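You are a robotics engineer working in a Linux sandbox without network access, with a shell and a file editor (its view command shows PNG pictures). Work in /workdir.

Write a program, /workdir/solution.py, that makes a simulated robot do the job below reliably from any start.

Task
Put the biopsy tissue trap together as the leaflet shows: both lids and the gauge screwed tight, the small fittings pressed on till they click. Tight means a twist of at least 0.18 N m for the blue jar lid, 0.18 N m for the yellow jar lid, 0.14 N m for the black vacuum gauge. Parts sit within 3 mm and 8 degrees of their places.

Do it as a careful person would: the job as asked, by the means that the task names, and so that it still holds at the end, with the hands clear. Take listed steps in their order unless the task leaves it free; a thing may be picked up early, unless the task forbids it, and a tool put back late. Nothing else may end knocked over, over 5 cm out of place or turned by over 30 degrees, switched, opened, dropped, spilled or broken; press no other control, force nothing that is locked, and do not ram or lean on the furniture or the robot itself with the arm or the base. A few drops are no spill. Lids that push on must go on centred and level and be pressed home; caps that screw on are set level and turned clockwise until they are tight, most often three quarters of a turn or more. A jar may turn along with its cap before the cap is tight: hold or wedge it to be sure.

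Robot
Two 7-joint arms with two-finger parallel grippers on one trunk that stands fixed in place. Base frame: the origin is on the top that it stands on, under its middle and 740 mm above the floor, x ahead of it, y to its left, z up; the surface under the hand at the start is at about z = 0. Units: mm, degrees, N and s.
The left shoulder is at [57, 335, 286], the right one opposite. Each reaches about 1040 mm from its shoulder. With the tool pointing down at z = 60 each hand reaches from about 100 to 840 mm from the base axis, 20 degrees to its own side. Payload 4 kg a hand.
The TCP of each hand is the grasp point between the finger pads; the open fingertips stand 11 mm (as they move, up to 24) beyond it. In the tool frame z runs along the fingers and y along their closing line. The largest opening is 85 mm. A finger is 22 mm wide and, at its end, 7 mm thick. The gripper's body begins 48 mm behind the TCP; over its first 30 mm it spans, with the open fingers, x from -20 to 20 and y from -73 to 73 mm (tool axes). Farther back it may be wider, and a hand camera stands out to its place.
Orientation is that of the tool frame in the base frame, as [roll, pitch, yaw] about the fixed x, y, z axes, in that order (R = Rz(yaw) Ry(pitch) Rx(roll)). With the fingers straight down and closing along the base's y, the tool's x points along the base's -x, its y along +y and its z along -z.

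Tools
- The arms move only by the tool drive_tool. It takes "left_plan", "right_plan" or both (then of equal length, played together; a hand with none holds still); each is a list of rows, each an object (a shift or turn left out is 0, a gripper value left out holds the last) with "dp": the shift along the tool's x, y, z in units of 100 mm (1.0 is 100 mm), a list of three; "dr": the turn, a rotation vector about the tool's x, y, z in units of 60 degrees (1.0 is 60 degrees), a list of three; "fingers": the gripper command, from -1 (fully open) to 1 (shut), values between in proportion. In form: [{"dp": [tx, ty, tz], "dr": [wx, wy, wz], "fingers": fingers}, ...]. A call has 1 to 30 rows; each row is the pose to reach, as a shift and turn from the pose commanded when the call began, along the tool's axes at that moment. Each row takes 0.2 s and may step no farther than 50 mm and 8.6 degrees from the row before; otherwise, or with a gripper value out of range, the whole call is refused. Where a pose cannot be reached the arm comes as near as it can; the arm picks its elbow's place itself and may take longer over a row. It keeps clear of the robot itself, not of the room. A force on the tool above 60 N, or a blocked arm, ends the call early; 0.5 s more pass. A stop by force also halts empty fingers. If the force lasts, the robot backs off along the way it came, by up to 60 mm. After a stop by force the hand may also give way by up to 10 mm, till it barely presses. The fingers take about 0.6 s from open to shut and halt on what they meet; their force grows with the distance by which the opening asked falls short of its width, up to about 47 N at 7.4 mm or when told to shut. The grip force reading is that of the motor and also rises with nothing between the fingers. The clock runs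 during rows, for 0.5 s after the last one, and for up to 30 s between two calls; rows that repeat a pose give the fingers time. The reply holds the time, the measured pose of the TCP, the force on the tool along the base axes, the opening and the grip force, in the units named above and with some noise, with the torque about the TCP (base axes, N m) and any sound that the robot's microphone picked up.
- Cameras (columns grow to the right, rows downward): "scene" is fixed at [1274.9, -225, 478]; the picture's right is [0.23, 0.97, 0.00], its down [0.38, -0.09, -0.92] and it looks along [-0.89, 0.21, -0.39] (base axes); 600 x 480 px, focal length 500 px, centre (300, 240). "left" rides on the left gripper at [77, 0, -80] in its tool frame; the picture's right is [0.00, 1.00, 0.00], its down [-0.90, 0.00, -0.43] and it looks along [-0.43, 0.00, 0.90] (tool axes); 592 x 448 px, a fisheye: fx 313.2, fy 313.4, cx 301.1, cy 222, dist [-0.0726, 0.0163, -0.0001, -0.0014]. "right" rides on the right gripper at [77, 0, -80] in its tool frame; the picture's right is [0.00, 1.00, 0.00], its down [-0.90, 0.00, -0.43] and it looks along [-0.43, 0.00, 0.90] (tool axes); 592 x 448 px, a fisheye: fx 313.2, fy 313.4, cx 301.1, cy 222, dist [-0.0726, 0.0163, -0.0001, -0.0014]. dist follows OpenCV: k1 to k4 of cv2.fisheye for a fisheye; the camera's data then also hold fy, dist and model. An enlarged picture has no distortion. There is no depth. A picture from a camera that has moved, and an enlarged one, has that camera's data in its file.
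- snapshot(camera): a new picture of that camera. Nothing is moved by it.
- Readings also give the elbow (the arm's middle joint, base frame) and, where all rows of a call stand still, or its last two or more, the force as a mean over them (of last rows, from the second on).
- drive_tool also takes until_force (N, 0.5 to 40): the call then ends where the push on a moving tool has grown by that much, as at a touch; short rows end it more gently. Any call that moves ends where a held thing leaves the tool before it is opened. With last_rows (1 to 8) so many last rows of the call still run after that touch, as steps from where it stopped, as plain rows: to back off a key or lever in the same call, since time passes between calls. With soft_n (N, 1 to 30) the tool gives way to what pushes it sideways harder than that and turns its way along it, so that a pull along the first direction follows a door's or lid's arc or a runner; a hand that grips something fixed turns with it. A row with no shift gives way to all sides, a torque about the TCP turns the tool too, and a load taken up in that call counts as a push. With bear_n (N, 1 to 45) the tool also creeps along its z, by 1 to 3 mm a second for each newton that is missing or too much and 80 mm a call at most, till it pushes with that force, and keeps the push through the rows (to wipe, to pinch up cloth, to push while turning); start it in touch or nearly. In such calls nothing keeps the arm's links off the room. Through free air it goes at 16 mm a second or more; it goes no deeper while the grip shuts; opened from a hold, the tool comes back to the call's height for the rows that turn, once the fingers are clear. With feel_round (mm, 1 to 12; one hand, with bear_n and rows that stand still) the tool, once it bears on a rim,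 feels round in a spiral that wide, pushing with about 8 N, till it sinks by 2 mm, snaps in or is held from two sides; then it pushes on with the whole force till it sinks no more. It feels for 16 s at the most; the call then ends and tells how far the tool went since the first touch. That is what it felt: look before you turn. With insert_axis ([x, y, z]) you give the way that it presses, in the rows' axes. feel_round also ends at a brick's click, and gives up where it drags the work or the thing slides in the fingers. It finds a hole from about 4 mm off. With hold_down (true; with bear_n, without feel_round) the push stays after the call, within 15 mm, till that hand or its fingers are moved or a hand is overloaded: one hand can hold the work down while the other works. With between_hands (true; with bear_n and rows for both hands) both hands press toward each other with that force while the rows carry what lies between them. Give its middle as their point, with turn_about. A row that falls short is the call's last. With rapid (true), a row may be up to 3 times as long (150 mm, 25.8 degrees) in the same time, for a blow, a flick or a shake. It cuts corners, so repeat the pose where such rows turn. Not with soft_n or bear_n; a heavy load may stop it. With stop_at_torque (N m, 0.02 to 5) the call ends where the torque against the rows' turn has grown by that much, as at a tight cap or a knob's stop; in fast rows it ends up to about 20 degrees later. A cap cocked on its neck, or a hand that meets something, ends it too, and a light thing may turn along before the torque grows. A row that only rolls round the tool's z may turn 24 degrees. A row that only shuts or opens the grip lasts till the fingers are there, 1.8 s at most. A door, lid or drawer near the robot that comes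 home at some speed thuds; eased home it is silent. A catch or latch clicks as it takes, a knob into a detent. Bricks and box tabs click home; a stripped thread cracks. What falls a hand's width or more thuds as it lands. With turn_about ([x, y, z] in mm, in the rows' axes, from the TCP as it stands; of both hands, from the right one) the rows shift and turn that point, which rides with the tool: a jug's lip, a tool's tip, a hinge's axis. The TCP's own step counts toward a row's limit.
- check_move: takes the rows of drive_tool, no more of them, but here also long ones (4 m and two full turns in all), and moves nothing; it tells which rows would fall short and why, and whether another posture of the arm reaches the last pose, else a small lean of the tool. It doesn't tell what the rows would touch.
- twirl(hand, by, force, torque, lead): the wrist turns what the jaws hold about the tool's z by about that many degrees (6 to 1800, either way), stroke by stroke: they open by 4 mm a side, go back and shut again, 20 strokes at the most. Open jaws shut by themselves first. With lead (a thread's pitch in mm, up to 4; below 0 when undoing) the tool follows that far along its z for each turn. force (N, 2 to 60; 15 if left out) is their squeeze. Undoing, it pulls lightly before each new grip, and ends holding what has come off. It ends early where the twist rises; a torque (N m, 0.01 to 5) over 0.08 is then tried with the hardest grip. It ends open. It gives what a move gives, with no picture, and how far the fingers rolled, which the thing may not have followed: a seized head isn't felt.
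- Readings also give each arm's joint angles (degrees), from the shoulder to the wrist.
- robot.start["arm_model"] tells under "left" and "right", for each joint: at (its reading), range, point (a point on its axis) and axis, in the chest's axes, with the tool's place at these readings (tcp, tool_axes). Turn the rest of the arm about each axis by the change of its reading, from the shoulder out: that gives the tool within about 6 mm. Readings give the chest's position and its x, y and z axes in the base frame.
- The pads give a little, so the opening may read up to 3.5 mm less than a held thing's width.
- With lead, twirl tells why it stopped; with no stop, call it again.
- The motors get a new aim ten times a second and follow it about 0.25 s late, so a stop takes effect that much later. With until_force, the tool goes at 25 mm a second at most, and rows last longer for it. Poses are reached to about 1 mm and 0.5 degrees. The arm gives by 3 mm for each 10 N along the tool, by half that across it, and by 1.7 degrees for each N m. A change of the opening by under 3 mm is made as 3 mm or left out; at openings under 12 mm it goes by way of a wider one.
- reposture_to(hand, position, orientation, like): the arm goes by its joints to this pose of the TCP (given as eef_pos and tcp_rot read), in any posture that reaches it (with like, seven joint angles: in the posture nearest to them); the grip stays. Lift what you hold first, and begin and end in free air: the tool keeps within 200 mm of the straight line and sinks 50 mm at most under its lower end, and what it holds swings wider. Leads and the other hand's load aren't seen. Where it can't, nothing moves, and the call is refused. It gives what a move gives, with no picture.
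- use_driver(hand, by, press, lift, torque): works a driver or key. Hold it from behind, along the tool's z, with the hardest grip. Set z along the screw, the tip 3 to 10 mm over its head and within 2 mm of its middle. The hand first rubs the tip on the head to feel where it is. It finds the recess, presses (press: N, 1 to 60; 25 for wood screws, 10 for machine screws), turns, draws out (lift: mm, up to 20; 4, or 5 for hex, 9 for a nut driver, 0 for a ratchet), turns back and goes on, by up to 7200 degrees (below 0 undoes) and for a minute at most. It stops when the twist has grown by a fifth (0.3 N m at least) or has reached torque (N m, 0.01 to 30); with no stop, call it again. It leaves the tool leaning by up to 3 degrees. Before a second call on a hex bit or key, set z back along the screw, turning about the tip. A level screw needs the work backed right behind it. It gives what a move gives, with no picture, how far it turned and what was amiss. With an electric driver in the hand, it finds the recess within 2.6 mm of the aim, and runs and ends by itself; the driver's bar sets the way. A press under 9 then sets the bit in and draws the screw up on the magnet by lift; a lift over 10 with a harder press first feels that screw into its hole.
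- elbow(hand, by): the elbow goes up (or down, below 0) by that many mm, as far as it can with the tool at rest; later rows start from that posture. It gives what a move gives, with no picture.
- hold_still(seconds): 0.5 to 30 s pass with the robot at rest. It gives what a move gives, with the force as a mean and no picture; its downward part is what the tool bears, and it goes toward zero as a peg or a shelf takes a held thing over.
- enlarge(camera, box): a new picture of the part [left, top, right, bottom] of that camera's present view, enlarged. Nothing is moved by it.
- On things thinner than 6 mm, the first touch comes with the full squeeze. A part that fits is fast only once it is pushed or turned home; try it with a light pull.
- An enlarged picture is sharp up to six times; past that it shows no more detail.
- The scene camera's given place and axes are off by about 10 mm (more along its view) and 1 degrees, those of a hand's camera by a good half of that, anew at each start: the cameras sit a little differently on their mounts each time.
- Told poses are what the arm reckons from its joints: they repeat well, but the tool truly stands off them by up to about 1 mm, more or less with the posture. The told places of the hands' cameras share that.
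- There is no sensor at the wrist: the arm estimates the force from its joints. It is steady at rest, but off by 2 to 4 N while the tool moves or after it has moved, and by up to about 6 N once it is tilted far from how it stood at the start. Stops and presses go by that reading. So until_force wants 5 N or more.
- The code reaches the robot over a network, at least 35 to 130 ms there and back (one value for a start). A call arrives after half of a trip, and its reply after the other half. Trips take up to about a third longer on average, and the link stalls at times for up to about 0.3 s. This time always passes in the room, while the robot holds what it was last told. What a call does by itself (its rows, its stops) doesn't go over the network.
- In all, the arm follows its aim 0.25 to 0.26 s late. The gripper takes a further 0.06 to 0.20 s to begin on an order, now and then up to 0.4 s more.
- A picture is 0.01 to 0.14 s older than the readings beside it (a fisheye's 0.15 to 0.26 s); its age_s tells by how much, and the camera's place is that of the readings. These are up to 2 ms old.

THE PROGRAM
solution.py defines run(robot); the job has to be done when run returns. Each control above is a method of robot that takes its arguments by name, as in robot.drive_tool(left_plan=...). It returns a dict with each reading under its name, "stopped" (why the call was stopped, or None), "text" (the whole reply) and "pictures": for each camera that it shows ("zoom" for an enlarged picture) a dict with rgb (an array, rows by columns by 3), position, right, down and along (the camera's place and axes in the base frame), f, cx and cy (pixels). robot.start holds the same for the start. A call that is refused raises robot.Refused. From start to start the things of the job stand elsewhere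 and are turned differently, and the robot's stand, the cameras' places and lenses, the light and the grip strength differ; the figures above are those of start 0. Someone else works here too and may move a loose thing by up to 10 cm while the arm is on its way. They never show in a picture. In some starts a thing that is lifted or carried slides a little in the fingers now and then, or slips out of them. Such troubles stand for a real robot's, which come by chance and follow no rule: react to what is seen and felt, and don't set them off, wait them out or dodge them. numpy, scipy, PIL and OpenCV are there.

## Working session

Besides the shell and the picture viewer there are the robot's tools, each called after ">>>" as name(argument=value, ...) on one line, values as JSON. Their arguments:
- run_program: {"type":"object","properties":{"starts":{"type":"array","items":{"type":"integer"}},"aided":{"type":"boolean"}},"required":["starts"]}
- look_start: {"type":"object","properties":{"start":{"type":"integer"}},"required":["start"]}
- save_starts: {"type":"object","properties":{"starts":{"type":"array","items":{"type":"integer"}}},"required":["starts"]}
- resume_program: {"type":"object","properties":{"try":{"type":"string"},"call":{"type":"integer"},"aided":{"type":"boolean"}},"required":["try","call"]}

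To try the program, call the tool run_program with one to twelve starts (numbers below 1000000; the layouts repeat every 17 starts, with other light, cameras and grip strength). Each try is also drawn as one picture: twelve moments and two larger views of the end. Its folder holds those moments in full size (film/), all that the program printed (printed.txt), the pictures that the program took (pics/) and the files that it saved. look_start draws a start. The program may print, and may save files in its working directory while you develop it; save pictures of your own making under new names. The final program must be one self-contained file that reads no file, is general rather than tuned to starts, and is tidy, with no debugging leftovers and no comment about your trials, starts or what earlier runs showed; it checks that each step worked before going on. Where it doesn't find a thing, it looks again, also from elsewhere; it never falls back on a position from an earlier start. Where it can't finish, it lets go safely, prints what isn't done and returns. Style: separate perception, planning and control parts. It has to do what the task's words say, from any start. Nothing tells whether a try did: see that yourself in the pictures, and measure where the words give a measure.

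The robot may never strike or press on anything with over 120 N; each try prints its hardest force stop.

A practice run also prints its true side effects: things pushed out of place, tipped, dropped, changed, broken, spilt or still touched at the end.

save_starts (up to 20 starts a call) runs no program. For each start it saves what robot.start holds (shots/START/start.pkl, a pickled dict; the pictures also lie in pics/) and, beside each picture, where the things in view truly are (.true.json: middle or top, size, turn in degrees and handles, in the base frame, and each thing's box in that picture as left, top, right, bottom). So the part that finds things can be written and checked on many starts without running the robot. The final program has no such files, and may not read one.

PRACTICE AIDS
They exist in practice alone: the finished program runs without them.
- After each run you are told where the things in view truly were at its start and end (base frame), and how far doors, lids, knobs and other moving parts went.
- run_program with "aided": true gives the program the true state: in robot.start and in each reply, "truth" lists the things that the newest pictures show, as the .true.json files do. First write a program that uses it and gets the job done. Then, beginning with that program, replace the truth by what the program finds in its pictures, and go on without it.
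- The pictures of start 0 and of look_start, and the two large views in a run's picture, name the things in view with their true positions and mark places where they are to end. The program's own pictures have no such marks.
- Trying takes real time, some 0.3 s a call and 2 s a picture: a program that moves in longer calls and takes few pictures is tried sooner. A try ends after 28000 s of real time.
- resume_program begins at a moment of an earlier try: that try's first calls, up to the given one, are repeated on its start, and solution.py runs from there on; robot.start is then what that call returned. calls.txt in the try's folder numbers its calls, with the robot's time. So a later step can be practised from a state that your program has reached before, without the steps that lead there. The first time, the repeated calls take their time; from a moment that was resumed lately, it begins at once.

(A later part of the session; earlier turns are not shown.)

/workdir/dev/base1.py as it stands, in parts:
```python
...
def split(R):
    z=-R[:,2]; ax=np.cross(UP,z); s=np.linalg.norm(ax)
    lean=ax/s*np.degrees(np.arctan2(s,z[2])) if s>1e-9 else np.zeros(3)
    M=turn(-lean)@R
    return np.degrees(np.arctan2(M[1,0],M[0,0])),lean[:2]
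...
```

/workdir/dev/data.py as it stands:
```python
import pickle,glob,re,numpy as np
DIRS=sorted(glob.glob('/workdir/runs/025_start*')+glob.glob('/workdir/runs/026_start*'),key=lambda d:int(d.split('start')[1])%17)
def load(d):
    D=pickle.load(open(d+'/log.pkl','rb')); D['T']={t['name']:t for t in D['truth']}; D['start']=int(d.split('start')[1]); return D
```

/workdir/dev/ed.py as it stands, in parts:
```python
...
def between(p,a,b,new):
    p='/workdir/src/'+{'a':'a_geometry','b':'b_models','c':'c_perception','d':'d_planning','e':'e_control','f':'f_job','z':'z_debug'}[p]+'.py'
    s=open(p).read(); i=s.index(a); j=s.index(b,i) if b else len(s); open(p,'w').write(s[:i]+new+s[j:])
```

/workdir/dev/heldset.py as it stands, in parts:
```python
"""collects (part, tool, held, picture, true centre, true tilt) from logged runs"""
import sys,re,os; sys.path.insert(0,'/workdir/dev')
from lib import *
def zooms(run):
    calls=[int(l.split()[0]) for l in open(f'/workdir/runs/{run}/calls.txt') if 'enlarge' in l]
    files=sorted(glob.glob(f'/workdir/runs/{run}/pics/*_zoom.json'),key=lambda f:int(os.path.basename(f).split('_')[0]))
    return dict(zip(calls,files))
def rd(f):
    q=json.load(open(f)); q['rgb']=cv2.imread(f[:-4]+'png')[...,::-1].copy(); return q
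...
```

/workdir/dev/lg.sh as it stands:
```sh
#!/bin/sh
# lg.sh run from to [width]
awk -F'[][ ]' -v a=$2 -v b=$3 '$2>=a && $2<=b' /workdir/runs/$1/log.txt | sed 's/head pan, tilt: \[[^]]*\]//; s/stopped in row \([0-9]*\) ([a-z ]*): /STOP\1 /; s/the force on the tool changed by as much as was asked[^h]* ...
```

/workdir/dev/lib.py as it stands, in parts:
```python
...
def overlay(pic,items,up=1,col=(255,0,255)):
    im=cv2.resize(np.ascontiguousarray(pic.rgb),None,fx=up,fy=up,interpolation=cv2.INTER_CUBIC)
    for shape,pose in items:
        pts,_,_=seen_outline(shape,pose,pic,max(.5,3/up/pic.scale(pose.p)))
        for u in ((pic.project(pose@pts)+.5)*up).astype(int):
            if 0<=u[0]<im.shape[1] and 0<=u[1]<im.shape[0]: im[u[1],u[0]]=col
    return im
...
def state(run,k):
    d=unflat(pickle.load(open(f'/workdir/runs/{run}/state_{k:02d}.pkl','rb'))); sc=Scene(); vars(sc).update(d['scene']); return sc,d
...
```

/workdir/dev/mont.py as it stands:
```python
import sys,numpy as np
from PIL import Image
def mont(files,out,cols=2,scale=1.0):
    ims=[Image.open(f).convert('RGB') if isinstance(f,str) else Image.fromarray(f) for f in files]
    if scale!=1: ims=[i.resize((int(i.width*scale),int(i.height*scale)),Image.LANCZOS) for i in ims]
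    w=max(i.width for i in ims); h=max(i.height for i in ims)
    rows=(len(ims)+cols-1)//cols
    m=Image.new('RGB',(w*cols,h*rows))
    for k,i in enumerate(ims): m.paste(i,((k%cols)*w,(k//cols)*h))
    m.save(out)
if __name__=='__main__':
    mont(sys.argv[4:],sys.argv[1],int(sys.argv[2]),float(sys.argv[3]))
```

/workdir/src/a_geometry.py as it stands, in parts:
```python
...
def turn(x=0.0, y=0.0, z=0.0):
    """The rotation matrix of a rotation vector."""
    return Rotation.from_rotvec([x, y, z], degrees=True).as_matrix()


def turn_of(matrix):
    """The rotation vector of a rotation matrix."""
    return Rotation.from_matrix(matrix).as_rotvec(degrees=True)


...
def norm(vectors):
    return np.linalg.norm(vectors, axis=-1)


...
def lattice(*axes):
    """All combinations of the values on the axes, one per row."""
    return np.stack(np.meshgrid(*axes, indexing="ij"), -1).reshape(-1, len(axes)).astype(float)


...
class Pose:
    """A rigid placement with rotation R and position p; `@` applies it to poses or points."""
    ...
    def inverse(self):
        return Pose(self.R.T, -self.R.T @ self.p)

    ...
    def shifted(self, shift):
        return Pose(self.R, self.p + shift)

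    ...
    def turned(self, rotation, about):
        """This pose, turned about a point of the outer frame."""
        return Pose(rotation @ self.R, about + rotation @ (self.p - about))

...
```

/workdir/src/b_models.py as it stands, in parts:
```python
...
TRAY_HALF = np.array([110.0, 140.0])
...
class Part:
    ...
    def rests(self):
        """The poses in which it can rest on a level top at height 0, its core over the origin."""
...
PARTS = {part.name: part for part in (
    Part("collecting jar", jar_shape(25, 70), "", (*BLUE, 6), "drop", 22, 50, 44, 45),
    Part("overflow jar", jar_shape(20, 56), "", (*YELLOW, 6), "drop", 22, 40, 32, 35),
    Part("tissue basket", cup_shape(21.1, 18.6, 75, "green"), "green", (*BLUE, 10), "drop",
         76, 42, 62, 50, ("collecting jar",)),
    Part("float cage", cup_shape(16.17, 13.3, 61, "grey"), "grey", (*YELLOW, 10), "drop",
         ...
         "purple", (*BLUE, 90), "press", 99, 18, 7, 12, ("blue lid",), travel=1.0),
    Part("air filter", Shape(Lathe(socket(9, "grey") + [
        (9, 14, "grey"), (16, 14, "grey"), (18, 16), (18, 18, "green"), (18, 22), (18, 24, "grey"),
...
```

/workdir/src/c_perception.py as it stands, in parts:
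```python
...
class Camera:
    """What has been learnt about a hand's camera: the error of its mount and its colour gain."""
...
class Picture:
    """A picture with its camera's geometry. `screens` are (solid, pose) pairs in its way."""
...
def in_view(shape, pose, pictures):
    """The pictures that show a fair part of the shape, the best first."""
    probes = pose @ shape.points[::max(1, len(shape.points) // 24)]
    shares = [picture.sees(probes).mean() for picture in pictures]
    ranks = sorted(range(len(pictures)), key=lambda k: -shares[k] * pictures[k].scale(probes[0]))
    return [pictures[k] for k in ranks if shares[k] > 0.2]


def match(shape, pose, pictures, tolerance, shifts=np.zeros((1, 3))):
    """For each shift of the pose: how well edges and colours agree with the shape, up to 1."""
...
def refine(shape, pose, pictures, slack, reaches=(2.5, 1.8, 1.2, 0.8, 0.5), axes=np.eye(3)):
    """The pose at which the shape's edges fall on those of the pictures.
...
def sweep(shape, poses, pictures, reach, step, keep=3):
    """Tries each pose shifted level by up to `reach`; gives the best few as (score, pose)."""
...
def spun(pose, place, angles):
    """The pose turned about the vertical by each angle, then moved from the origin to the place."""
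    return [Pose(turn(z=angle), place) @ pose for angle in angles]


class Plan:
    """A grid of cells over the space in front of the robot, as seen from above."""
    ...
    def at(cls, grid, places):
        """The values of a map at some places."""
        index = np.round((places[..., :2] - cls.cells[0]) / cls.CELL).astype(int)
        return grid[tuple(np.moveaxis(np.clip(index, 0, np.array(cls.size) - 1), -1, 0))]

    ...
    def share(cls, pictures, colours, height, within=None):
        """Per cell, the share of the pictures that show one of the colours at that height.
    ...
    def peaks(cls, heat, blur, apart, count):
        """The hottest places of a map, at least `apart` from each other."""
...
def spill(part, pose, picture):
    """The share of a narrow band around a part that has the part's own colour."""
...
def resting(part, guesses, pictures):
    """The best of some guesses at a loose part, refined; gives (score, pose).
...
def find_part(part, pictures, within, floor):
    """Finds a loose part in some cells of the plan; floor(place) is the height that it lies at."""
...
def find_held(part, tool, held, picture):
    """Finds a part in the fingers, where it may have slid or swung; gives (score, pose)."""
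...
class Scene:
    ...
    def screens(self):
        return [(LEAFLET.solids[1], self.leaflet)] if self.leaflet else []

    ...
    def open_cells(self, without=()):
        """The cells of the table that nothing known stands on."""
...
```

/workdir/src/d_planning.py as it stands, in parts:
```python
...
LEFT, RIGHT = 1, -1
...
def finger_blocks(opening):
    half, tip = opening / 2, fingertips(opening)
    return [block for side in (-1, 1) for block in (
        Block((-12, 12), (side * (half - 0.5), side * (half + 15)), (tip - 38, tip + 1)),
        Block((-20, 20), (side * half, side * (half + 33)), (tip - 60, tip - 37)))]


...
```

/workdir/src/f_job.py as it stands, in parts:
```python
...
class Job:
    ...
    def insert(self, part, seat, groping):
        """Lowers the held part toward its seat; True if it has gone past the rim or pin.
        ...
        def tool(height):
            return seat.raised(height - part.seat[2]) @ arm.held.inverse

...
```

View /tmp/a.png

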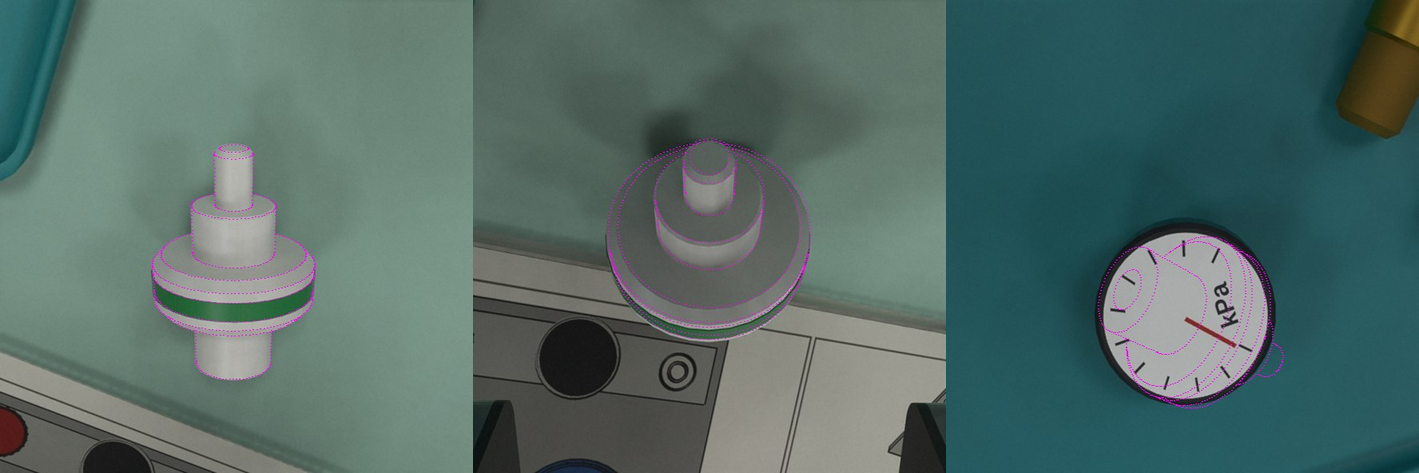

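View /tmp/b.png

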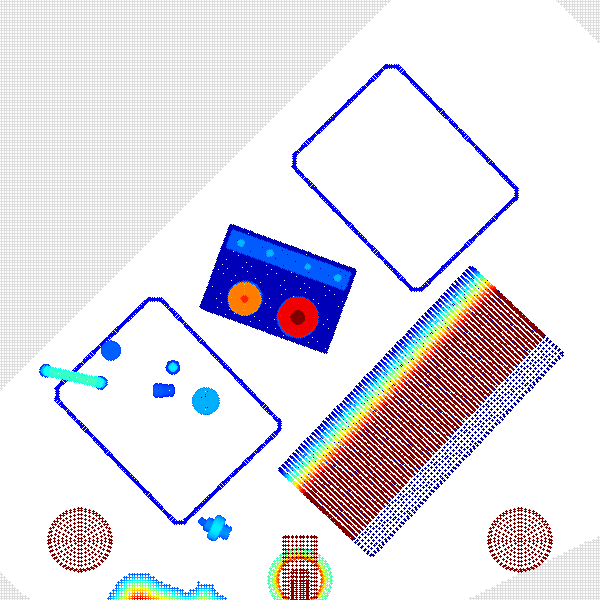

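```bash
cd /workdir && cat >> dev/heldset.py <<'E'
def pics_at(run,calls,side,d,sc,op=85):
    """the enlarged pictures of those calls"""
    Z=zooms(run); cam=Camera(); vars(cam).update(d['cams'][side]); h='left' if side==LEFT else 'right'; st=d['start']
    t0=Pose(Rotation.from_euler('xyz',st[h+'_tcp_rot'],degrees=True).as_matrix(),st[h+'_eef_pos']); lens_at=t0.inverse@Picture(st['pictures'][h],Camera()).told
    out=[]
    for n in calls:
        if n in Z:
            q=rd(Z[n]); tool=Picture(q,Camera()).told@lens_at.inverse
            out.append(Picture(q,cam,[(b,tool) for b in finger_blocks(op)]+sc.screens()))
    return out
E
cat > /tmp/s1.py <<'E'
import sys; sys.path.insert(0,'/workdir/dev')
from heldset import *
import lib
run='037_start61'; sc,d=state(run,8); part=PARTS['air filter']; del sc.loose[part.name]
for calls in (range(547,556),range(612,621)):
    P=pics_at(run,calls,LEFT,d,sc); print(len(P))
    true=Pose(turn(z=71)@turn(y=90),(268,-27,18))
    g=sweep(part.shape,spun(part.rests[[round(r.tilt) for r in part.rests].index(90)],(275,-5,0),range(0,360,15)),in_view(part.shape,true,P)[:3],15,3.)
    s,q=resting(part,g,P); V=in_view(part.shape,q,P); print(s,q.p,q.tilt,[(round(match(part.shape,q,[v],1)[0],2),round(spill(part,q,v),2)) for v in V])
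    zone=sc.open_cells([part.name]); print('core open',Plan.at(zone,q@part.core))
    for rest in part.rests:
        heat=Plan.share(P,[part.colour],(rest@part.core)[2]+2,zone); print(rest.tilt,np.array(Plan.peaks(heat,min(.35*part.shape.radius,12),16,20)).round().tolist())
    print(find_part(part,P,zone,sc.floor)[0])
    for i,v in enumerate(V[:2]): cv2.imwrite(f'/tmp/s_{calls[0]}_{i}.png',overlay(v,[(part.shape,q)])[...,::-1])
E
python3 /tmp/s1.py; python3 dev/mont.py /tmp/a.png 4 0.7 /tmp/s_*_?.png
```

```text
4
0.5900604669062366 [268.13 -26.82  17.95] 90.0025019962946 [(np.float64(0.58), np.float64(0.0)), (np.float64(0.62), np.float64(0.0)), (np.float64(0.57), np.float64(0.0))]
core open True
0.0 [[272.0, -16.0], [276.0, 0.0], [8.0, 144.0]]
60.64224645720873 [[272.0, -12.0], [276.0, 4.0], [308.0, 392.0], [8.0, 148.0]]
89.99999999999999 [[272.0, -12.0], [8.0, 148.0], [308.0, 396.0]]
122.47119229084849 [[272.0, -12.0], [276.0, 4.0], [308.0, 396.0], [260.0, 164.0], [4.0, 152.0], [292.0, 340.0]]
0.47748716785672024
4
0.5771550567881472 [268.16 -26.7   17.96] 90.00203109438073 [(np.float64(0.59), np.float64(0.0)), (np.float64(0.57), np.float64(0.0)), (np.float64(0.55), np.float64(0.0))]
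core open True
0.0 [[272.0, -16.0], [276.0, 0.0], [8.0, 148.0]]
60.64224645720873 [[272.0, -12.0], [308.0, 392.0], [8.0, 148.0]]
89.99999999999999 [[272.0, -12.0], [308.0, 392.0], [4.0, 152.0]]
122.47119229084849 [[272.0, -12.0], [308.0, 396.0], [260.0, 164.0], [4.0, 152.0], [292.0, 344.0], [296.0, 360.0]]
0.47025978231807286
```

View /tmp/a.png

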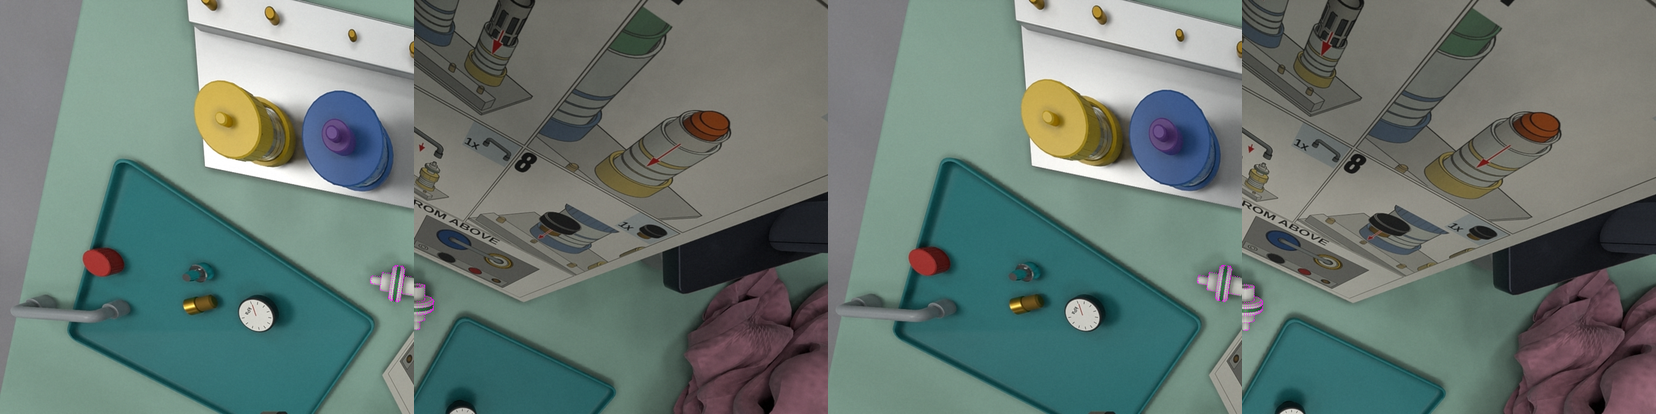

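```bash
cd /workdir && ls runs/037_start66 | grep pipe; dev/lg.sh 037_start66 585 625 230 | grep -v "centre\|check_stand"; grep -h "pipe" runs/037_start66/printed.txt | head -5; grep "read_part link" runs/0*/log.txt | sed 's/.*runs.//' | awk '{print}' | cut -c1-150 | tail -32
```

```text
o0588_look_link_pipe.jpg
o0594_look_link_pipe.jpg
o0606_held_link_pipe.jpg
[585 1078]     r 3  [446.2  99.4 170. ] F [1.5 0.8 0.3] Mz -0.12 op 0.0 J [ 32  70 -23  72 -58] E 581
[585 1078] ===== link pipe real 1785
[586 1081]     r 9  [354.  208.8 153.2] F [1.  0.2 2.5] Mz -0.01 op 32.0 J [ 24  72 -17  60 -44] E 582
[587 1084]     r 9  [232.2 298.6 130.7] F [0.2 1.1 1.5] Mz 0.04 op 32.0 J [ 21  71  -8  51 -32] E 567
[588 1084] check_part link pipe True 0.71 moved [ 0.5 -0.1 -0.3] err [1.1 1.1 0.1] tilt 0.1/0
[590 1088]     r 17  [420.8  86.2 334.5] F [1.4 0.6 2.8] Mz -0.2 op 32.0 J [ 25  73  -8  72 -14] E 666
[591 1091]     r 13  [ 463.7 -220.9  306.3] F [0.6 1.8 0.8] Mz 0.02 op 32.0 J [ 34 100  -7  62   5] E 702
[592 1094]     r 13  [ 358.2 -399.4  379. ] F [1.4 1.8 3.1] Mz -0.17 op 32.0 J [ 41 103   8  78   3] E 696
[592 1094] take link pipe left yaw -0 lean 10 op 32 None
[593 1099]     l 18  [302.7 352.5  84.4] F [-0.2  0.6  0. ] Mz -0.16 op 32.0 J [ 31 133 -18  37  25] E 667
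[594 1099] check_part link pipe True 0.71 moved [-0.9 -1.2  0.8] err [0.1 0.1 0.9] tilt 0.4/0
[595 1100]     l 2  [301.8 351.1  86. ] F [ 0.   0.3 -2.3] Mz -0.21 op 32.0 J [ 32 133 -17  38  25] E 667
[596 1102]     l 6 {'until_force': 10} [298.5 351.   55.6] F [ 1.4  0.6 -2. ] Mz 0.06 op 32.0 J [ 27 135 -22  31  30] E 651
[597 1103]     l 2  [299.4 351.1  55.7] F [ 0.5  0.1 -0.7] Mz -0.1 op 32.0 J [ 27 135 -22  31  30] E 652
[598 1104]     l 2  [299.4 351.1  55.7] F [ 0.8  0.3 -0.7] Mz -0.06 op 12.0 J [ 27 135 -22  31  30] E 652
[599 1106] MOVED trap fittings tray [-1.  1.  6.]
[599 1106]     l 3  [299.1 351.2  67.7] F [ 0.4  2.7 -3.6] Mz -0.08 op 12.0 J [ 29 134 -20  33  28] E 659
[600 1107] MOVED trap fittings tray [0. 2. 8.]
[600 1107]     l 3  [299.6 351.4  81.3] F [ 1.2  1.7 -4.8] Mz 0.0 op 12.0 J [ 30 133 -18  36  25] E 666
[601 1110] MOVED trap stand [ 26. -24.   0.]
[601 1110] MOVED trap fittings tray [ 101. -123.   74.]
[601 1110]     l 11  [388.4 213.8 195.2] F [-0.3  2.7 -2. ] Mz -0.42 op 12.0 J [ 38 110 -20  64 -28] E 680
[602 1112] MOVED trap fittings tray [  -3. -140.   32.]
[602 1112] MOVED trap leaflet [-37. -44.   0.]
[602 1112]     l 9  [405.8  66.7 221.4] F [-3.  11.4 36.7] Mz -0.14 op 12.0 J [ 40  99 -29  66 -69] E 668
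[602 1112] TROUBLE the left hand fell short of its goal
[603 1114] MOVED trap fittings tray [ 1.  0. -4.]
[603 1114]     l 6  [403.8  66.8 212.5] F [-1.   0.4 -6.1] Mz 0.08 op 11.5 J [ 40 100 -28  65 -70] E 667 stops so far: 1, the hardest at 63 N STOP6 the force on the tool passed its limit at 63 N (the readings are from after the 
[603 1114] TROUBLE the left hand was stopped on its way: STOP6 the force on the tool passed its limit at 63 N (the readings are from after the stop); the commanded pose is now the measured one
[604 1116] MOVED trap fittings tray [-2. -3. -8.]
[604 1116] MOVED trap leaflet [-4. -5.  0.]
[604 1116]     l 6  [400.6  66.2 201.8] F [ 0.3  1.3 -3.3] Mz 0.07 op 11.5 J [ 39 101 -30  64 -68] E 665 stops so far: 1, the hardest at 63 N
[606 1116] held link pipe 0.24 foot [-5.4  0.3 60.2] moved [-11.    0.2  10.6] rot [ 0.  -9.9  0. ] err [  5.7 -14.4 -30.7] tilt 10.4/77
[607 1120] MOVED trap fittings tray [72. 10. 56.]
[607 1120]     l 12  [460.4  61.  281.6] F [-0.5  0.5  2.5] Mz -0.08 op 11.5 J [ 44  80 -20  79 -78] E 653 stops so far: 1, the hardest at 63 N
[608 1121] MOVED trap fittings tray [-1. -2.  0.]
[608 1121]     l 2  [459.9  59.  281.5] F [-1.3  2.6  6.7] Mz -0.24 op 11.5 J [ 44  80 -20  79 -78] E 654 stops so far: 1, the hardest at 63 N
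[611 1121] TROUBLE the stand is not in its place
[612 1128] MOVED trap fittings tray [-49. -41. -34.]
[612 1128] MOVED trap jar tray [ 2. -1.  0.]
[612 1128]     l 11  [424.5  37.3 218. ] F [-6.8  4.1 39.7] Mz -0.26 op 11.5 J [ 38  92 -32  70 -76] E 652 stops so far: 1, the hardest at 63 N
[612 1128] TROUBLE the left hand fell short of its goal
[613 1130] MOVED trap fittings tray [-3. -1. -1.]
[613 1130]     l 6  [421.2  35.3 218.4] F [-1.3 -0.5 -0.6] Mz -0.24 op 11.5 J [ 38  93 -31  69 -76] E 655 stops so far: 2, the hardest at 77 N STOP6 the force on the tool passed its limit at 77 N (the readings are from after the 
[613 1130] TROUBLE the left hand was stopped on its way: STOP6 the force on the tool passed its limit at 77 N (the readings are from after the stop); the commanded pose is now the measured one
[614 1132] MOVED trap fittings tray [2. 1. 1.]
[614 1132]     l 6  [425.2  35.9 218.4] F [-6.7  6.2 32.7] Mz -0.27 op 11.5 J [ 38  93 -31  69 -76] E 654 stops so far: 2, the hardest at 77 N
[614 1132] TROUBLE the left hand fell short of its goal
[615 1134]     l 6  [423.9  36.2 218.2] F [-1.8  2.5 -0.4] Mz -0.23 op 11.5 J [ 37  93 -31  69 -77] E 654 stops so far: 3, the hardest at 77 N STOP6 the force on the tool passed its limit at 66 N (the readings are from after the 
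[615 1134] TROUBLE the left hand was stopped on its way: STOP6 the force on the tool passed its limit at 66 N (the readings are from after the stop); the commanded pose is now the measured one
[616 1137] MOVED trap fittings tray [-87. 123. 107.]
[616 1137] MOVED trap leaflet [ 0. -1.  0.]
[616 1137]     l 15  [405.   94.7 332.9] F [ 1.5 -0.4 -4.2] Mz -0.11 op 11.5 J [ 33  81 -17  88 -44] E 681 stops so far: 3, the hardest at 77 N
[617 1140] MOVED trap fittings tray [ -21.   59. -132.]
[617 1140]     l 12  [401.  117.2 197.3] F [ 0.3  0.9 -1. ] Mz -0.17 op 11.5 J [ 29  98 -18  69 -22] E 660 stops so far: 4, the hardest at 77 N STOP10 the force on the tool passed its limit at 69 N (the readings are from after the
[617 1140] TROUBLE the left hand was stopped on its way: STOP10 the force on the tool passed its limit at 69 N (the readings are from after the stop); the commanded pose is now the measured one
[618 1141] MOVED trap fittings tray [ 3.  0. 38.]
[618 1141]     l 3  [403.8 117.5 235.9] F [ 0.9  2.5 -4.4] Mz -0.15 op 11.5 J [ 29  93 -17  75 -24] E 669 stops so far: 4, the hardest at 77 N
[619 1145] MOVED trap fittings tray [ -9.   0. -35.]
[619 1145]     l 19  [397.2 115.9 197.2] F [-1.9  2.7  1.3] Mz -0.1 op 11.5 J [ 28  97 -18  70 -22] E 659 stops so far: 5, the hardest at 77 N STOP17 the force on the tool passed its limit at 69 N (the readings are from after the
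[619 1145] TROUBLE the left hand was stopped on its way: STOP17 the force on the tool passed its limit at 69 N (the readings are from after the stop); the commanded pose is now the measured one
[620 1146] MOVED trap fittings tray [ 5.  0. 38.]
[620 1146]     l 3  [401.7 116.4 236. ] F [ 2.8  1.  -4.1] Mz -0.22 op 11.5 J [ 28  92 -16  76 -24] E 668 stops so far: 5, the hardest at 77 N
[621 1151] MOVED trap fittings tray [ -1.   0. -40.]
[621 1151]     l 19  [399.4 117.  196.8] F [-0.5  2.2  1.3] Mz -0.06 op 11.5 J [ 27  97 -17  70 -23] E 661 stops so far: 6, the hardest at 77 N STOP17 the force on the tool passed its limit at 68 N (the readings are from after the
[621 1151] TROUBLE the left hand was stopped on its way: STOP17 the force on the tool passed its limit at 68 N (the readings are from after the stop); the commanded pose is now the measured one
[622 1152] MOVED trap fittings tray [ 3. -1. 39.]
[622 1152]     l 3  [402.7 116.9 236.2] F [-0.9  0.8 -4.7] Mz -0.25 op 11.5 J [ 27  93 -16  76 -25] E 668 stops so far: 6, the hardest at 77 N
[622 1152] END undone ['link pipe', 'vacuum gauge', 'hose barb', 'regulator knob', 'silencer'] real 1913
[622 1152] END undone ['link pipe', 'vacuum gauge', 'hose barb', 'regulator knob', 'silencer'] real 1913
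036_start67/log.txt:[81 149] read_part link pipe None [327.9 270.8   4.1] err [-0.1 -1.1  0.1] tilt 0.1/0
036_start68/log.txt:[81 150] read_part link pipe None [275.4 244.9   3.9] err [ 0.2  0.6 -0.2] tilt 1.2/0
036_start72/log.txt:[81 152] read_part link pipe None [348.1 300.8   3.8] err [ 0.3 -0.6  0.7] tilt 1.1/3
036_start75/log.txt:[81 149] read_part link pipe None [288.1 368.7   4.4] err [0.8 0.7 1.4] tilt 0.9/3
037_start59/log.txt:[81 148] read_part link pipe None [277.6 298.8   1.3] err [-0.8 -0.7 -1.7] tilt 2.4/3
037_start60/log.txt:[81 145] read_part link pipe None [287.6 258.9   4. ] err [ 0.5 -0.1 -0.1] tilt 0.2/0
037_start61/log.txt:[81 145] read_part link pipe None [304.8 339.6   3.8] err [-0.2 -0.   0.8] tilt 1.0/3
037_start62/log.txt:[80 145] read_part link pipe None [247.9 313.4   1.5] err [ 0.1  0.2 -1.6] tilt 2.2/3
037_start63/log.txt:[81 148] read_part link pipe None [225.6 173.5   3.2] err [-0.3  0.5 -0.9] tilt 0.2/0
037_start64/log.txt:[81 142] read_part link pipe None [337.9 243.3   4. ] err [ 0.9  0.3 -0. ] tilt 0.2/0
037_start65/log.txt:[81 143] read_part link pipe None [304.5 338.    3.2] err [-0.4 -0.8  0.1] tilt 0.6/3
037_start66/log.txt:[81 143] read_part link pipe None [296.6 352.2   5.5] err [0.4 1.1 0.4] tilt 0.4/0
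037_start67/log.txt:[81 147] read_part link pipe None [328.  270.8   3.9] err [-0.1 -1.1 -0.2] tilt 0.3/0
037_start68/log.txt:[81 150] read_part link pipe None [275.3 243.9   3.2] err [ 0.3 -0.1 -0.9] tilt 0.2/0
037_start68/log.txt:[666 1250] read_part link pipe [386.1  -1.9 110.6] None 
037_start68/log.txt:[708 1313] read_part link pipe None None 
037_start68/log.txt:[751 1389] read_part link pipe None None 
037_start68/log.txt:[762 1433] read_part link pipe [386.1  -1.9 110.6] None 
037_start68/log.txt:[805 1497] read_part link pipe None None 
037_start68/log.txt:[847 1576] read_part link pipe None None 
037_start68/log.txt:[858 1621] read_part link pipe [386.1  -1.9 110.6] None 
037_start68/log.txt:[901 1686] read_part link pipe None None 
037_start68/log.txt:[943 1763] read_part link pipe None None 
037_start68/log.txt:[954 1806] read_part link pipe [386.1  -1.9 110.6] None 
037_start68/log.txt:[997 1872] read_part link pipe None None 
037_start68/log.txt:[1039 1951] read_part link pipe None None 
037_start68/log.txt:[1050 1996] read_part link pipe [386.1  -1.9 110.6] None 
037_start68/log.txt:[1093 2062] read_part link pipe None None 
037_start68/log.txt:[1135 2139] read_part link pipe None None 
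037_start68/log.txt:[1146 2183] read_part link pipe [386.1  -1.9 110.6] None 
037_start68/log.txt:[1189 2247] read_part link pipe None None 
037_start68/log.txt:[1231 2322] read_part link pipe None None 
```

```bash
cd /workdir && python3 dev/mont.py /tmp/a.png 3 0.9 runs/037_start66/o0588_look* runs/037_start66/o0594_look* runs/037_start66/o0606_held*; ls runs | grep -E "start(15|32|49|66)$"; python3 - <<'E'
import sys; sys.path.insert(0,'/workdir/dev')
from lib import *
import os
for run in sorted(os.listdir('runs')):
    if run[:3] in('034','035','037') and os.path.exists(f'runs/{run}/state_00.pkl'):
        sc,d=state(run,0); p=sc.loose.get('link pipe')
        if p is None: continue
        t=min(sc.trays,key=lambda t:norm(t.p-p.p)); e=np.array([t.inverse@(p@(0,s*42,0)) for s in(-1,1)])
        print(run,int(run.split('start')[1])%17,(np.abs(e[:,:2])-TRAY_HALF).round(1).tolist(),f'{p.tilt:.0f}',p.p[2].round(1))
E
```

```text
036_start66
037_start66
034_start36 2 [[-95.2, 62.6], [-11.2, 62.2]] 0 -0.5
034_start37 3 [[-107.2, 25.3], [-91.7, -56.0]] 2 2.9
034_start45 11 [[-3.8, 24.4], [-41.2, -50.7]] 2 1.3
035_start51 0 [[-106.6, -59.7], [-72.5, -133.1]] 1 3.3
035_start52 1 [[-107.3, -45.1], [-62.3, -112.3]] 0 3.4
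035_start53 2 [[15.2, 0.1], [-62.1, 33.0]] 1 1.0
035_start54 3 [[-106.1, 24.6], [-91.4, -56.3]] 1 3.5
035_start55 4 [[-75.0, 22.3], [-85.7, -37.1]] 1 -0.5
035_start56 5 [[-57.1, -40.5], [17.2, -79.7]] 1 3.9
035_start57 6 [[-77.5, -10.9], [-78.0, 42.9]] 1 1.2
035_start58 7 [[-59.3, -28.6], [8.5, 20.9]] 0 4.2
037_start59 8 [[-95.9, 10.2], [-15.3, -13.4]] 2 1.3
037_start60 9 [[-63.6, -40.3], [-102.8, -105.0]] 0 4.0
037_start61 10 [[-20.4, 28.1], [-66.7, -42.0]] 1 3.8
037_start62 11 [[-3.9, 22.9], [-41.3, -52.2]] 2 1.5
037_start63 12 [[-105.8, -135.8], [-99.6, -61.5]] 0 3.2
037_start64 13 [[-47.1, -69.7], [-89.1, -64.8]] 0 4.0
037_start65 14 [[-13.9, 26.6], [-73.0, -33.1]] 1 3.2
037_start66 15 [[-58.1, 25.8], [1.0, -33.9]] 0 5.5
037_start67 16 [[-68.4, -35.8], [-67.6, -35.5]] 0 3.9
037_start68 0 [[-107.1, -54.4], [-72.2, -127.9]] 0 3.2
```

View /tmp/a.png

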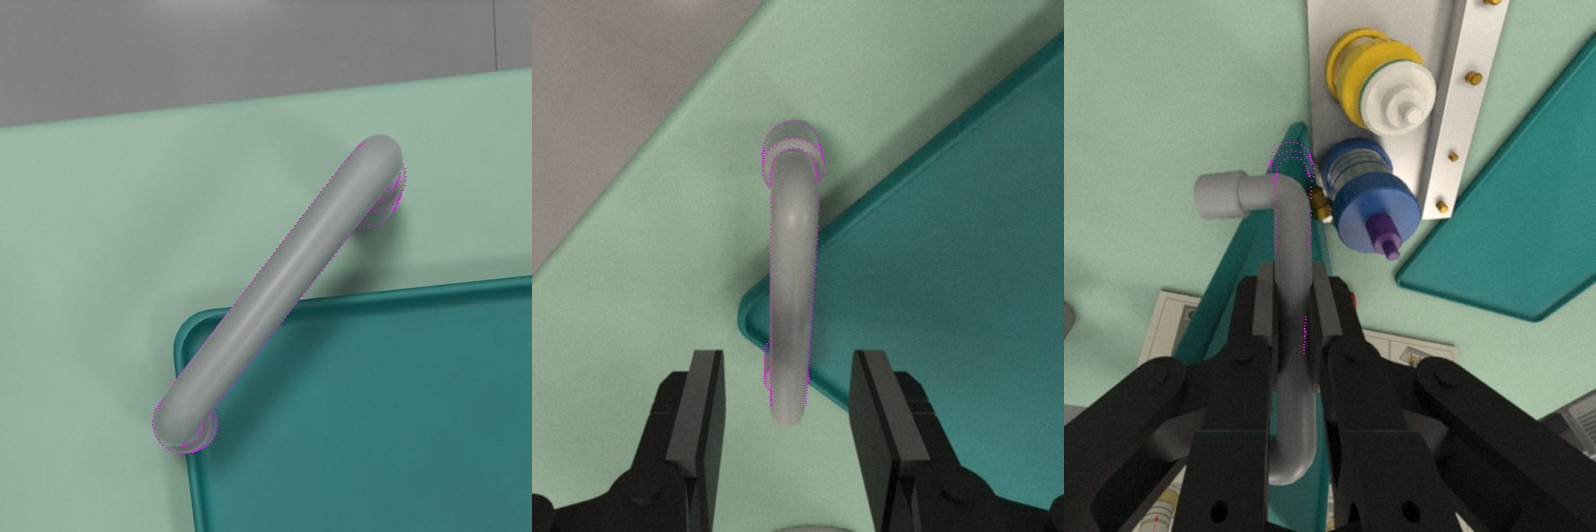

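```bash
cd /workdir && cp -r src /tmp/src_backup_037 && cat dev/ed.py && python3 - <<'E'
import sys; sys.path.insert(0,'/workdir/dev')
from ed import *
between('c','def find_held(','class Scene:','''def find_held(part, tool, held, picture):
    """Finds a part in the fingers, where it may have slid or swung; gives (score, pose)."""
    before, spin = tool @ held, 0.01 if part.round else 0.5

    def fitted(guess, slack, doubt):
        pose = refine(part.shape, guess, [picture], [*slack, spin], axes=tool.R)
        doubt += np.abs(tool.R.T @ (pose @ part.core - before @ part.core)) @ [0.02, 0, 0.008]
        doubt += 0.01 * norm(turn_of(pose.R @ before.R.T))
        score = match(part.shape, pose, [picture], 0.4)[0]
        return score - doubt, score, pose

    fits = [fitted(before, [1.2, 0.4, 0.45, 0.3, 1], 0)]
    fits += [fitted(before.shifted(way * tool.axis), [1, 0.4, 2, 0.3, 1], 0.03)
             for way in range(-12, 13, 3)]
    shifts = lattice(np.arange(-9, 10, 1.5), [0], np.arange(-12, 13, 1.5)) @ tool.R.T
    for swing in range(-24, 25, 6):
        pose = before.turned(turn(*swing * tool.R[:, 1]), tool @ (0, 0, 12))
        shift = shifts[match(part.shape, pose, [picture], 1.0, shifts).argmax()]
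        fits.append(fitted(pose.shifted(shift), [3, 0.4, 3, 0.5, 5], 0.04))
    return max(fits, key=lambda fit: fit[0])[1:]


''')
E
sed -n '/^def find_held/,/^class Scene/p' src/c_perception.py | tail -8; grep -n "REL\|hold \|stroke blue" runs/037_start68/log.txt | head -30; grep -h "slipped" runs/03*/log.txt | wc -l;  grep -H "slipped" runs/03[4-7]*/log.txt
```

```text
def sub(p,a,b,n=1):
    p='/workdir/src/'+{'a':'a_geometry','b':'b_models','c':'c_perception','d':'d_planning','e':'e_control','f':'f_job','z':'z_debug'}[p]+'.py'
    s=open(p).read(); assert a in s,(p,a); open(p,'w').write(s.replace(a,b,n))
def between(p,a,b,new):
    p='/workdir/src/'+{'a':'a_geometry','b':'b_models','c':'c_perception','d':'d_planning','e':'e_control','f':'f_job','z':'z_debug'}[p]+'.py'
    s=open(p).read(); i=s.index(a); j=s.index(b,i) if b else len(s); open(p,'w').write(s[:i]+new+s[j:])
    for swing in range(-24, 25, 6):
        pose = before.turned(turn(*swing * tool.R[:, 1]), tool @ (0, 0, 12))
        shift = shifts[match(part.shape, pose, [picture], 1.0, shifts).argmax()]
        fits.append(fitted(pose.shifted(shift), [3, 0.4, 3, 0.5, 5], 0.04))
    return max(fits, key=lambda fit: fit[0])[1:]


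class Scene:
290:[287 532] REL blue lid start rel -157 left -180 jar -134 lid z [74.0, 105.0] tilt 0
303:[299 564] stroke blue lid 270 at 17: 270 False
311:[306 584] stroke blue lid 270 at 17: 269 False
313:[308 586] REL blue lid down rel 44 left 21 jar -154 lid z [68.0, 99.0] tilt 0
330:[323 628] hold -1 yaw 105 [412.3 -51.8  42.1]
361:[354 675] REL blue lid end rel 30 left 7 jar -156 lid z [68.0, 99.0] tilt 0
407:[395 746] REL yellow lid start rel -56 left -180 jar -100 lid z [60.0, 91.0] tilt 0
431:[417 804] REL yellow lid down rel 140 left 16 jar -119 lid z [54.0, 85.0] tilt 0
449:[433 848] hold 1 yaw -100 [364.9  50.3  42.8]
479:[463 897] REL yellow lid end rel 124 left 0 jar -123 lid z [54.0, 85.0] tilt 0
1
runs/035_start51/log.txt:[533 952] TROUBLE the air filter slipped out of the fingers
```

```bash
cd /workdir && dev/lg.sh 037_start68 323 356 250 | grep -v centre; echo; grep -h "REL .* end" runs/03[4-7]*/log.txt | sed 's/.*REL//' | awk '{print $1,$7}' | sort | uniq -c
```

```text
[323 628]     r 2  [412.3 -51.8  42.6] F [ 0.8 -3.2  2.3] Mz 0.23 op 48.7 J [ -4 108 110 -65 -11] E 483 
[323 628] hold -1 yaw 105 [412.3 -51.8  42.1]
[324 631]     l 9  [420.3 300.8 317.3] F [-1.4  0.4 -0.1] Mz -0.2 op 68.3 J [ -3 105  -7  65 -30] E 707 
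[325 633]     l 8  [445.9 148.3 231.9] F [-0.2 -0.9 -0.2] Mz -0.11 op 68.3 J [ -7 111 -14  44 -81] E 697 
[326 636]     l 9  [402.3 -22.2 193.2] F [ 2.1 -0.4  0.5] Mz -0.1 op 68.3 J [  -3  112  -24   28 -131] E 682 
[327 637]     l 3  [402.3 -22.1 137.2] F [ 2.  -2.   0.7] Mz -0.16 op 68.3 J [  -7  117  -29   18 -125] E 664 
[328 639]     l 9 {'until_force': 10} [406.4 -31.4  94.2] F [ 1.6 -2.   1.6] Mz -0.25 op 68.3 J [ -12  117  -31   10 -121] E 642 
[329 640]     l 2  [406.3 -31.   94.1] F [ 1.7 -2.1 -0.5] Mz -0.23 op 68.3 J [ -12  117  -31   11 -121] E 641 
[330 642]     l 2  [406.1 -31.1  94.2] F [ 1.7 -1.6  0. ] Mz -0.27 op 56.0 J [ -12  117  -31   11 -121] E 641 
[331 644]     l 15 {'stop_at_torque': 0.4} [406.9 -30.9  93.9] F [ 0.2 -1.9  0.4] Mz -0.16 op 56.0 J [ -15  116  -29   13 -116] E 638  STOP4 the torque grew by the amount asked; the commanded pose is now the measured one
[332 645]     l 2  [406.9 -30.9  93.9] F [ 0.3 -2.4  0.2] Mz -0.13 op 68.3 J [ -15  116  -29   13 -116] E 638 
[333 646]     l 2  [406.  -31.6  94.8] F [-0.2 -0.6  0.2] Mz -0.11 op 68.3 J [ -12  117  -32   10 -121] E 642 
[334 647]     l 2  [406.5 -31.4  95. ] F [-0.6 -0.4  2.8] Mz -0.12 op 56.0 J [ -12  117  -32   10 -121] E 642 
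[335 649]     l 15 {'stop_at_torque': 0.4} [407.3 -30.7  95. ] F [-0.1 -2.4 -0.5] Mz -0.07 op 56.0 J [ -16  115  -29   14 -114] E 636  STOP5 the torque grew by the amount asked; the commanded pose is now the measured one
[336 651]     l 2  [407.3 -30.7  94.9] F [-0.2 -2.2 -1.1] Mz 0.0 op 68.3 J [ -16  115  -29   14 -114] E 636 
[337 652]     l 2  [406.6 -30.7  94.3] F [-0.2 -2.2 -0.6] Mz -0.12 op 68.3 J [ -12  117  -32   10 -120] E 641 
[338 653]     l 2  [406.9 -30.7  94.5] F [-0.3 -1.6 -0.6] Mz -0.14 op 56.0 J [ -12  117  -32   10 -120] E 641 
[339 654]     l 15 {'stop_at_torque': 0.4} [407.3 -30.8  94.5] F [ 0.3 -2.6  1.4] Mz 0.02 op 56.0 J [ -13  116  -31   12 -118] E 640  STOP3 the torque grew by the amount asked; the commanded pose is now the measured one
[340 656]     l 2  [407.3 -30.8  94.4] F [-0.4 -2.4  0.3] Mz -0.07 op 68.0 J [ -13  116  -31   12 -118] E 640 
[341 657]     l 2  [405.9 -31.6  93.9] F [ 0.6 -1.2  0.1] Mz -0.21 op 68.0 J [ -12  117  -33   10 -120] E 642 
[342 658]     l 2  [406.8 -31.2  94.5] F [ 0.5 -1.3 -0.2] Mz -0.18 op 56.3 J [ -12  117  -33   10 -120] E 642 
[343 659]     l 15 {'stop_at_torque': 0.4} [406.9 -30.8  94.5] F [ 1.5 -0.3  1.3] Mz -0.36 op 56.3 J [ -12  117  -32   11 -119] E 642  STOP3 the torque grew by the amount asked; the commanded pose is now the measured one
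[344 661]     l 2  [406.9 -30.8  94.4] F [ 0.7 -1.3 -0.3] Mz -0.2 op 68.0 J [ -12  117  -32   11 -119] E 642 
[345 662]     l 2  [405.9 -31.6  94.5] F [ 1.7 -1.1 -2.1] Mz -0.08 op 68.0 J [ -12  117  -33   10 -120] E 642 
[346 663]     l 2  [406.4 -31.3  94.9] F [ 3.2 -0.7  1. ] Mz 0.01 op 56.3 J [ -12  117  -33   10 -120] E 642 
[347 664]     l 15 {'stop_at_torque': 0.4} [407.3 -30.6  94.8] F [ 2.4 -1.9  2. ] Mz -0.03 op 56.3 J [ -12  117  -33   11 -119] E 642  STOP3 the torque grew by the amount asked; the commanded pose is now the measured one
[348 665]     l 2  [407.3 -30.6  94.7] F [ 1.2 -2.1  0.3] Mz -0.06 op 68.0 J [ -12  117  -33   11 -119] E 641 
[349 666]     l 2  [407.4 -30.6  94.8] F [ 1.2 -2.   0.3] Mz -0.07 op 68.0 J [ -12  117  -33   11 -119] E 642 
[350 668]     l 3  [403.8 -21.7 138.8] F [ 0.3 -2.1 -1.3] Mz -0.11 op 68.0 J [  -7  116  -31   19 -122] E 665 
[351 670]     l 10  [445.4 125.6 220. ] F [ 1.7 -1.2 -0.3] Mz -0.03 op 68.0 J [ -3 112 -18  41 -86] E 694 
[352 673]     l 8  [427.8 282.3 306.3] F [ 1.7 -0.6 -0.4] Mz -0.04 op 68.0 J [  1 106  -9  62 -36] E 706 
[353 675]     l 10  [358.5 399.4 377.9] F [ 0.7 -0.7 -0.8] Mz -0.17 op 68.0 J [ 10 102  -1  77  14] E 702 
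[354 675] REL blue lid end rel 30 left 7 jar -156 lid z [68.0, 99.0] tilt 0
[355 677]     r 2  [412.1 -52.3  43.1] F [ 1.  -2.7  1.2] Mz 0.3 op 76.4 J [ -4 111 106 -63  -9] E 485 
[356 681]     r 17  [421.9 -87.7 381.4] F [ 0.3 -2.3  0.5] Mz -0.07 op 76.4 J [ -2 100 120 -89 -56] E 677 

      1 blue -1
      9 blue 0
      8 blue 1
      1 blue 7
      4 yellow -1
      1 yellow -2
      8 yellow 0
      3 yellow 1
      1 yellow 2
      1 yellow 7
      1 yellow 8
```

```bash
cd /workdir && grep -l "\] M " runs/*/log.txt; grep -h -A2 "\] M " $(grep -l "\] M " runs/*/log.txt | tail -1) | grep -v "^--" | grep -v "  [lr] " | cut -c1-150; grep -H "REL .* end" runs/03[4-7]*/log.txt | grep -v "left -\?[012] "; cat runs/037_start62/printed.txt; tail -5 runs/037_start62/calls.txt
```

```text
runs/032_start2/log.txt
runs/033_start2/log.txt
[345 582] M 4 [-0.03, 0.19, 0.26] [-0.12, -0.15, -0.09]
[346 582] REL yellow lid stroke rel -87 left -180 jar -27 lid z [54.0, 85.0] tilt 0
[347 583] M 8 [0.0, 0.13, 0.28] [-0.1, -0.1, -0.26]
[348 583] REL yellow lid stroke rel -92 left 175 jar -27 lid z [54.0, 85.0] tilt 0
[349 584] M 12 [-0.06, 0.1, 0.33] [-0.08, -0.23, -0.21]
[350 584] REL yellow lid stroke rel -96 left 171 jar -27 lid z [54.0, 85.0] tilt 0
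[351 584] M 16 [-0.08, 0.19, 0.37] [-0.14, -0.28, -0.41]
[352 584] REL yellow lid stroke rel -100 left 167 jar -27 lid z [54.0, 85.0] tilt 0
[353 586] M 20 [-0.02, 0.05, 0.56] [-0.11, -0.1, -0.48]
[354 586] REL yellow lid stroke rel -101 left 166 jar -27 lid z [54.0, 85.0] tilt 0
[355 587] M 24 [-0.1, -0.17, 0.4] [-0.05, -0.11, -0.31]
[356 587] REL yellow lid stroke rel -100 left 167 jar -27 lid z [54.0, 85.0] tilt 0
[357 588] M 28 [0.03, -0.09, 0.46] [-0.13, -0.08, -0.38]
[358 588] REL yellow lid stroke rel -101 left 166 jar -27 lid z [54.0, 85.0] tilt 0
[362 593] M 4 [-0.08, 0.22, 0.98] [-0.22, -0.17, -0.71]
[363 593] REL yellow lid stroke rel -100 left 167 jar -28 lid z [54.0, 85.0] tilt 0
[364 594] M 8 [-0.1, 0.13, 0.97] [-0.27, -0.09, -0.67]
[365 594] REL yellow lid stroke rel -100 left 167 jar -28 lid z [54.0, 85.0] tilt 0
[366 595] M 12 [-0.07, 0.11, 0.76] [-0.13, -0.09, -0.51]
[367 595] REL yellow lid stroke rel -100 left 167 jar -28 lid z [54.0, 85.0] tilt 0
[368 596] M 16 [-0.13, -0.07, 0.69] [-0.14, 0.04, -0.42]
[369 596] REL yellow lid stroke rel -101 left 166 jar -27 lid z [54.0, 85.0] tilt 0
[370 597] M 20 [-0.01, -0.16, 0.57] [-0.02, 0.05, -0.3]
[371 597] REL yellow lid stroke rel -101 left 166 jar -27 lid z [54.0, 85.0] tilt 0
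[372 598] M 24 [-0.11, -0.4, 0.41] [-0.02, 0.22, -0.3]
[373 598] REL yellow lid stroke rel -100 left 167 jar -27 lid z [54.0, 85.0] tilt 0
[374 599] M 28 [0.02, -0.16, 0.72] [-0.16, 0.2, -0.46]
[375 599] REL yellow lid stroke rel -101 left 166 jar -27 lid z [54.0, 85.0] tilt 0
runs/035_start52/log.txt:[392 706] REL yellow lid end rel -69 left 7 jar -161 lid z [54.0, 85.0] tilt 0
runs/035_start55/log.txt:[387 729] REL yellow lid end rel -4 left 8 jar 176 lid z [54.0, 85.0] tilt 0
runs/037_start68/log.txt:[354 675] REL blue lid end rel 30 left 7 jar -156 lid z [68.0, 99.0] tilt 0
[332 614] REL blue lid end rel -130 left 0 jar 81 lid z [68.0, 99.0] tilt 0
[437 822] REL yellow lid end rel 103 left -1 jar -154 lid z [54.0, 85.0] tilt 0
[739 1344] REL vacuum gauge down rel 53 left -14 jar 63 lid z [22.0, 48.0] tilt 0
[901 1614] END undone [] real 2611
897 1607.8 s drive_tool
898 1608.0 s enlarge
899 1608.1 s snapshot
900 1611.6 s drive_tool
901 1614.3 s drive_tool
```

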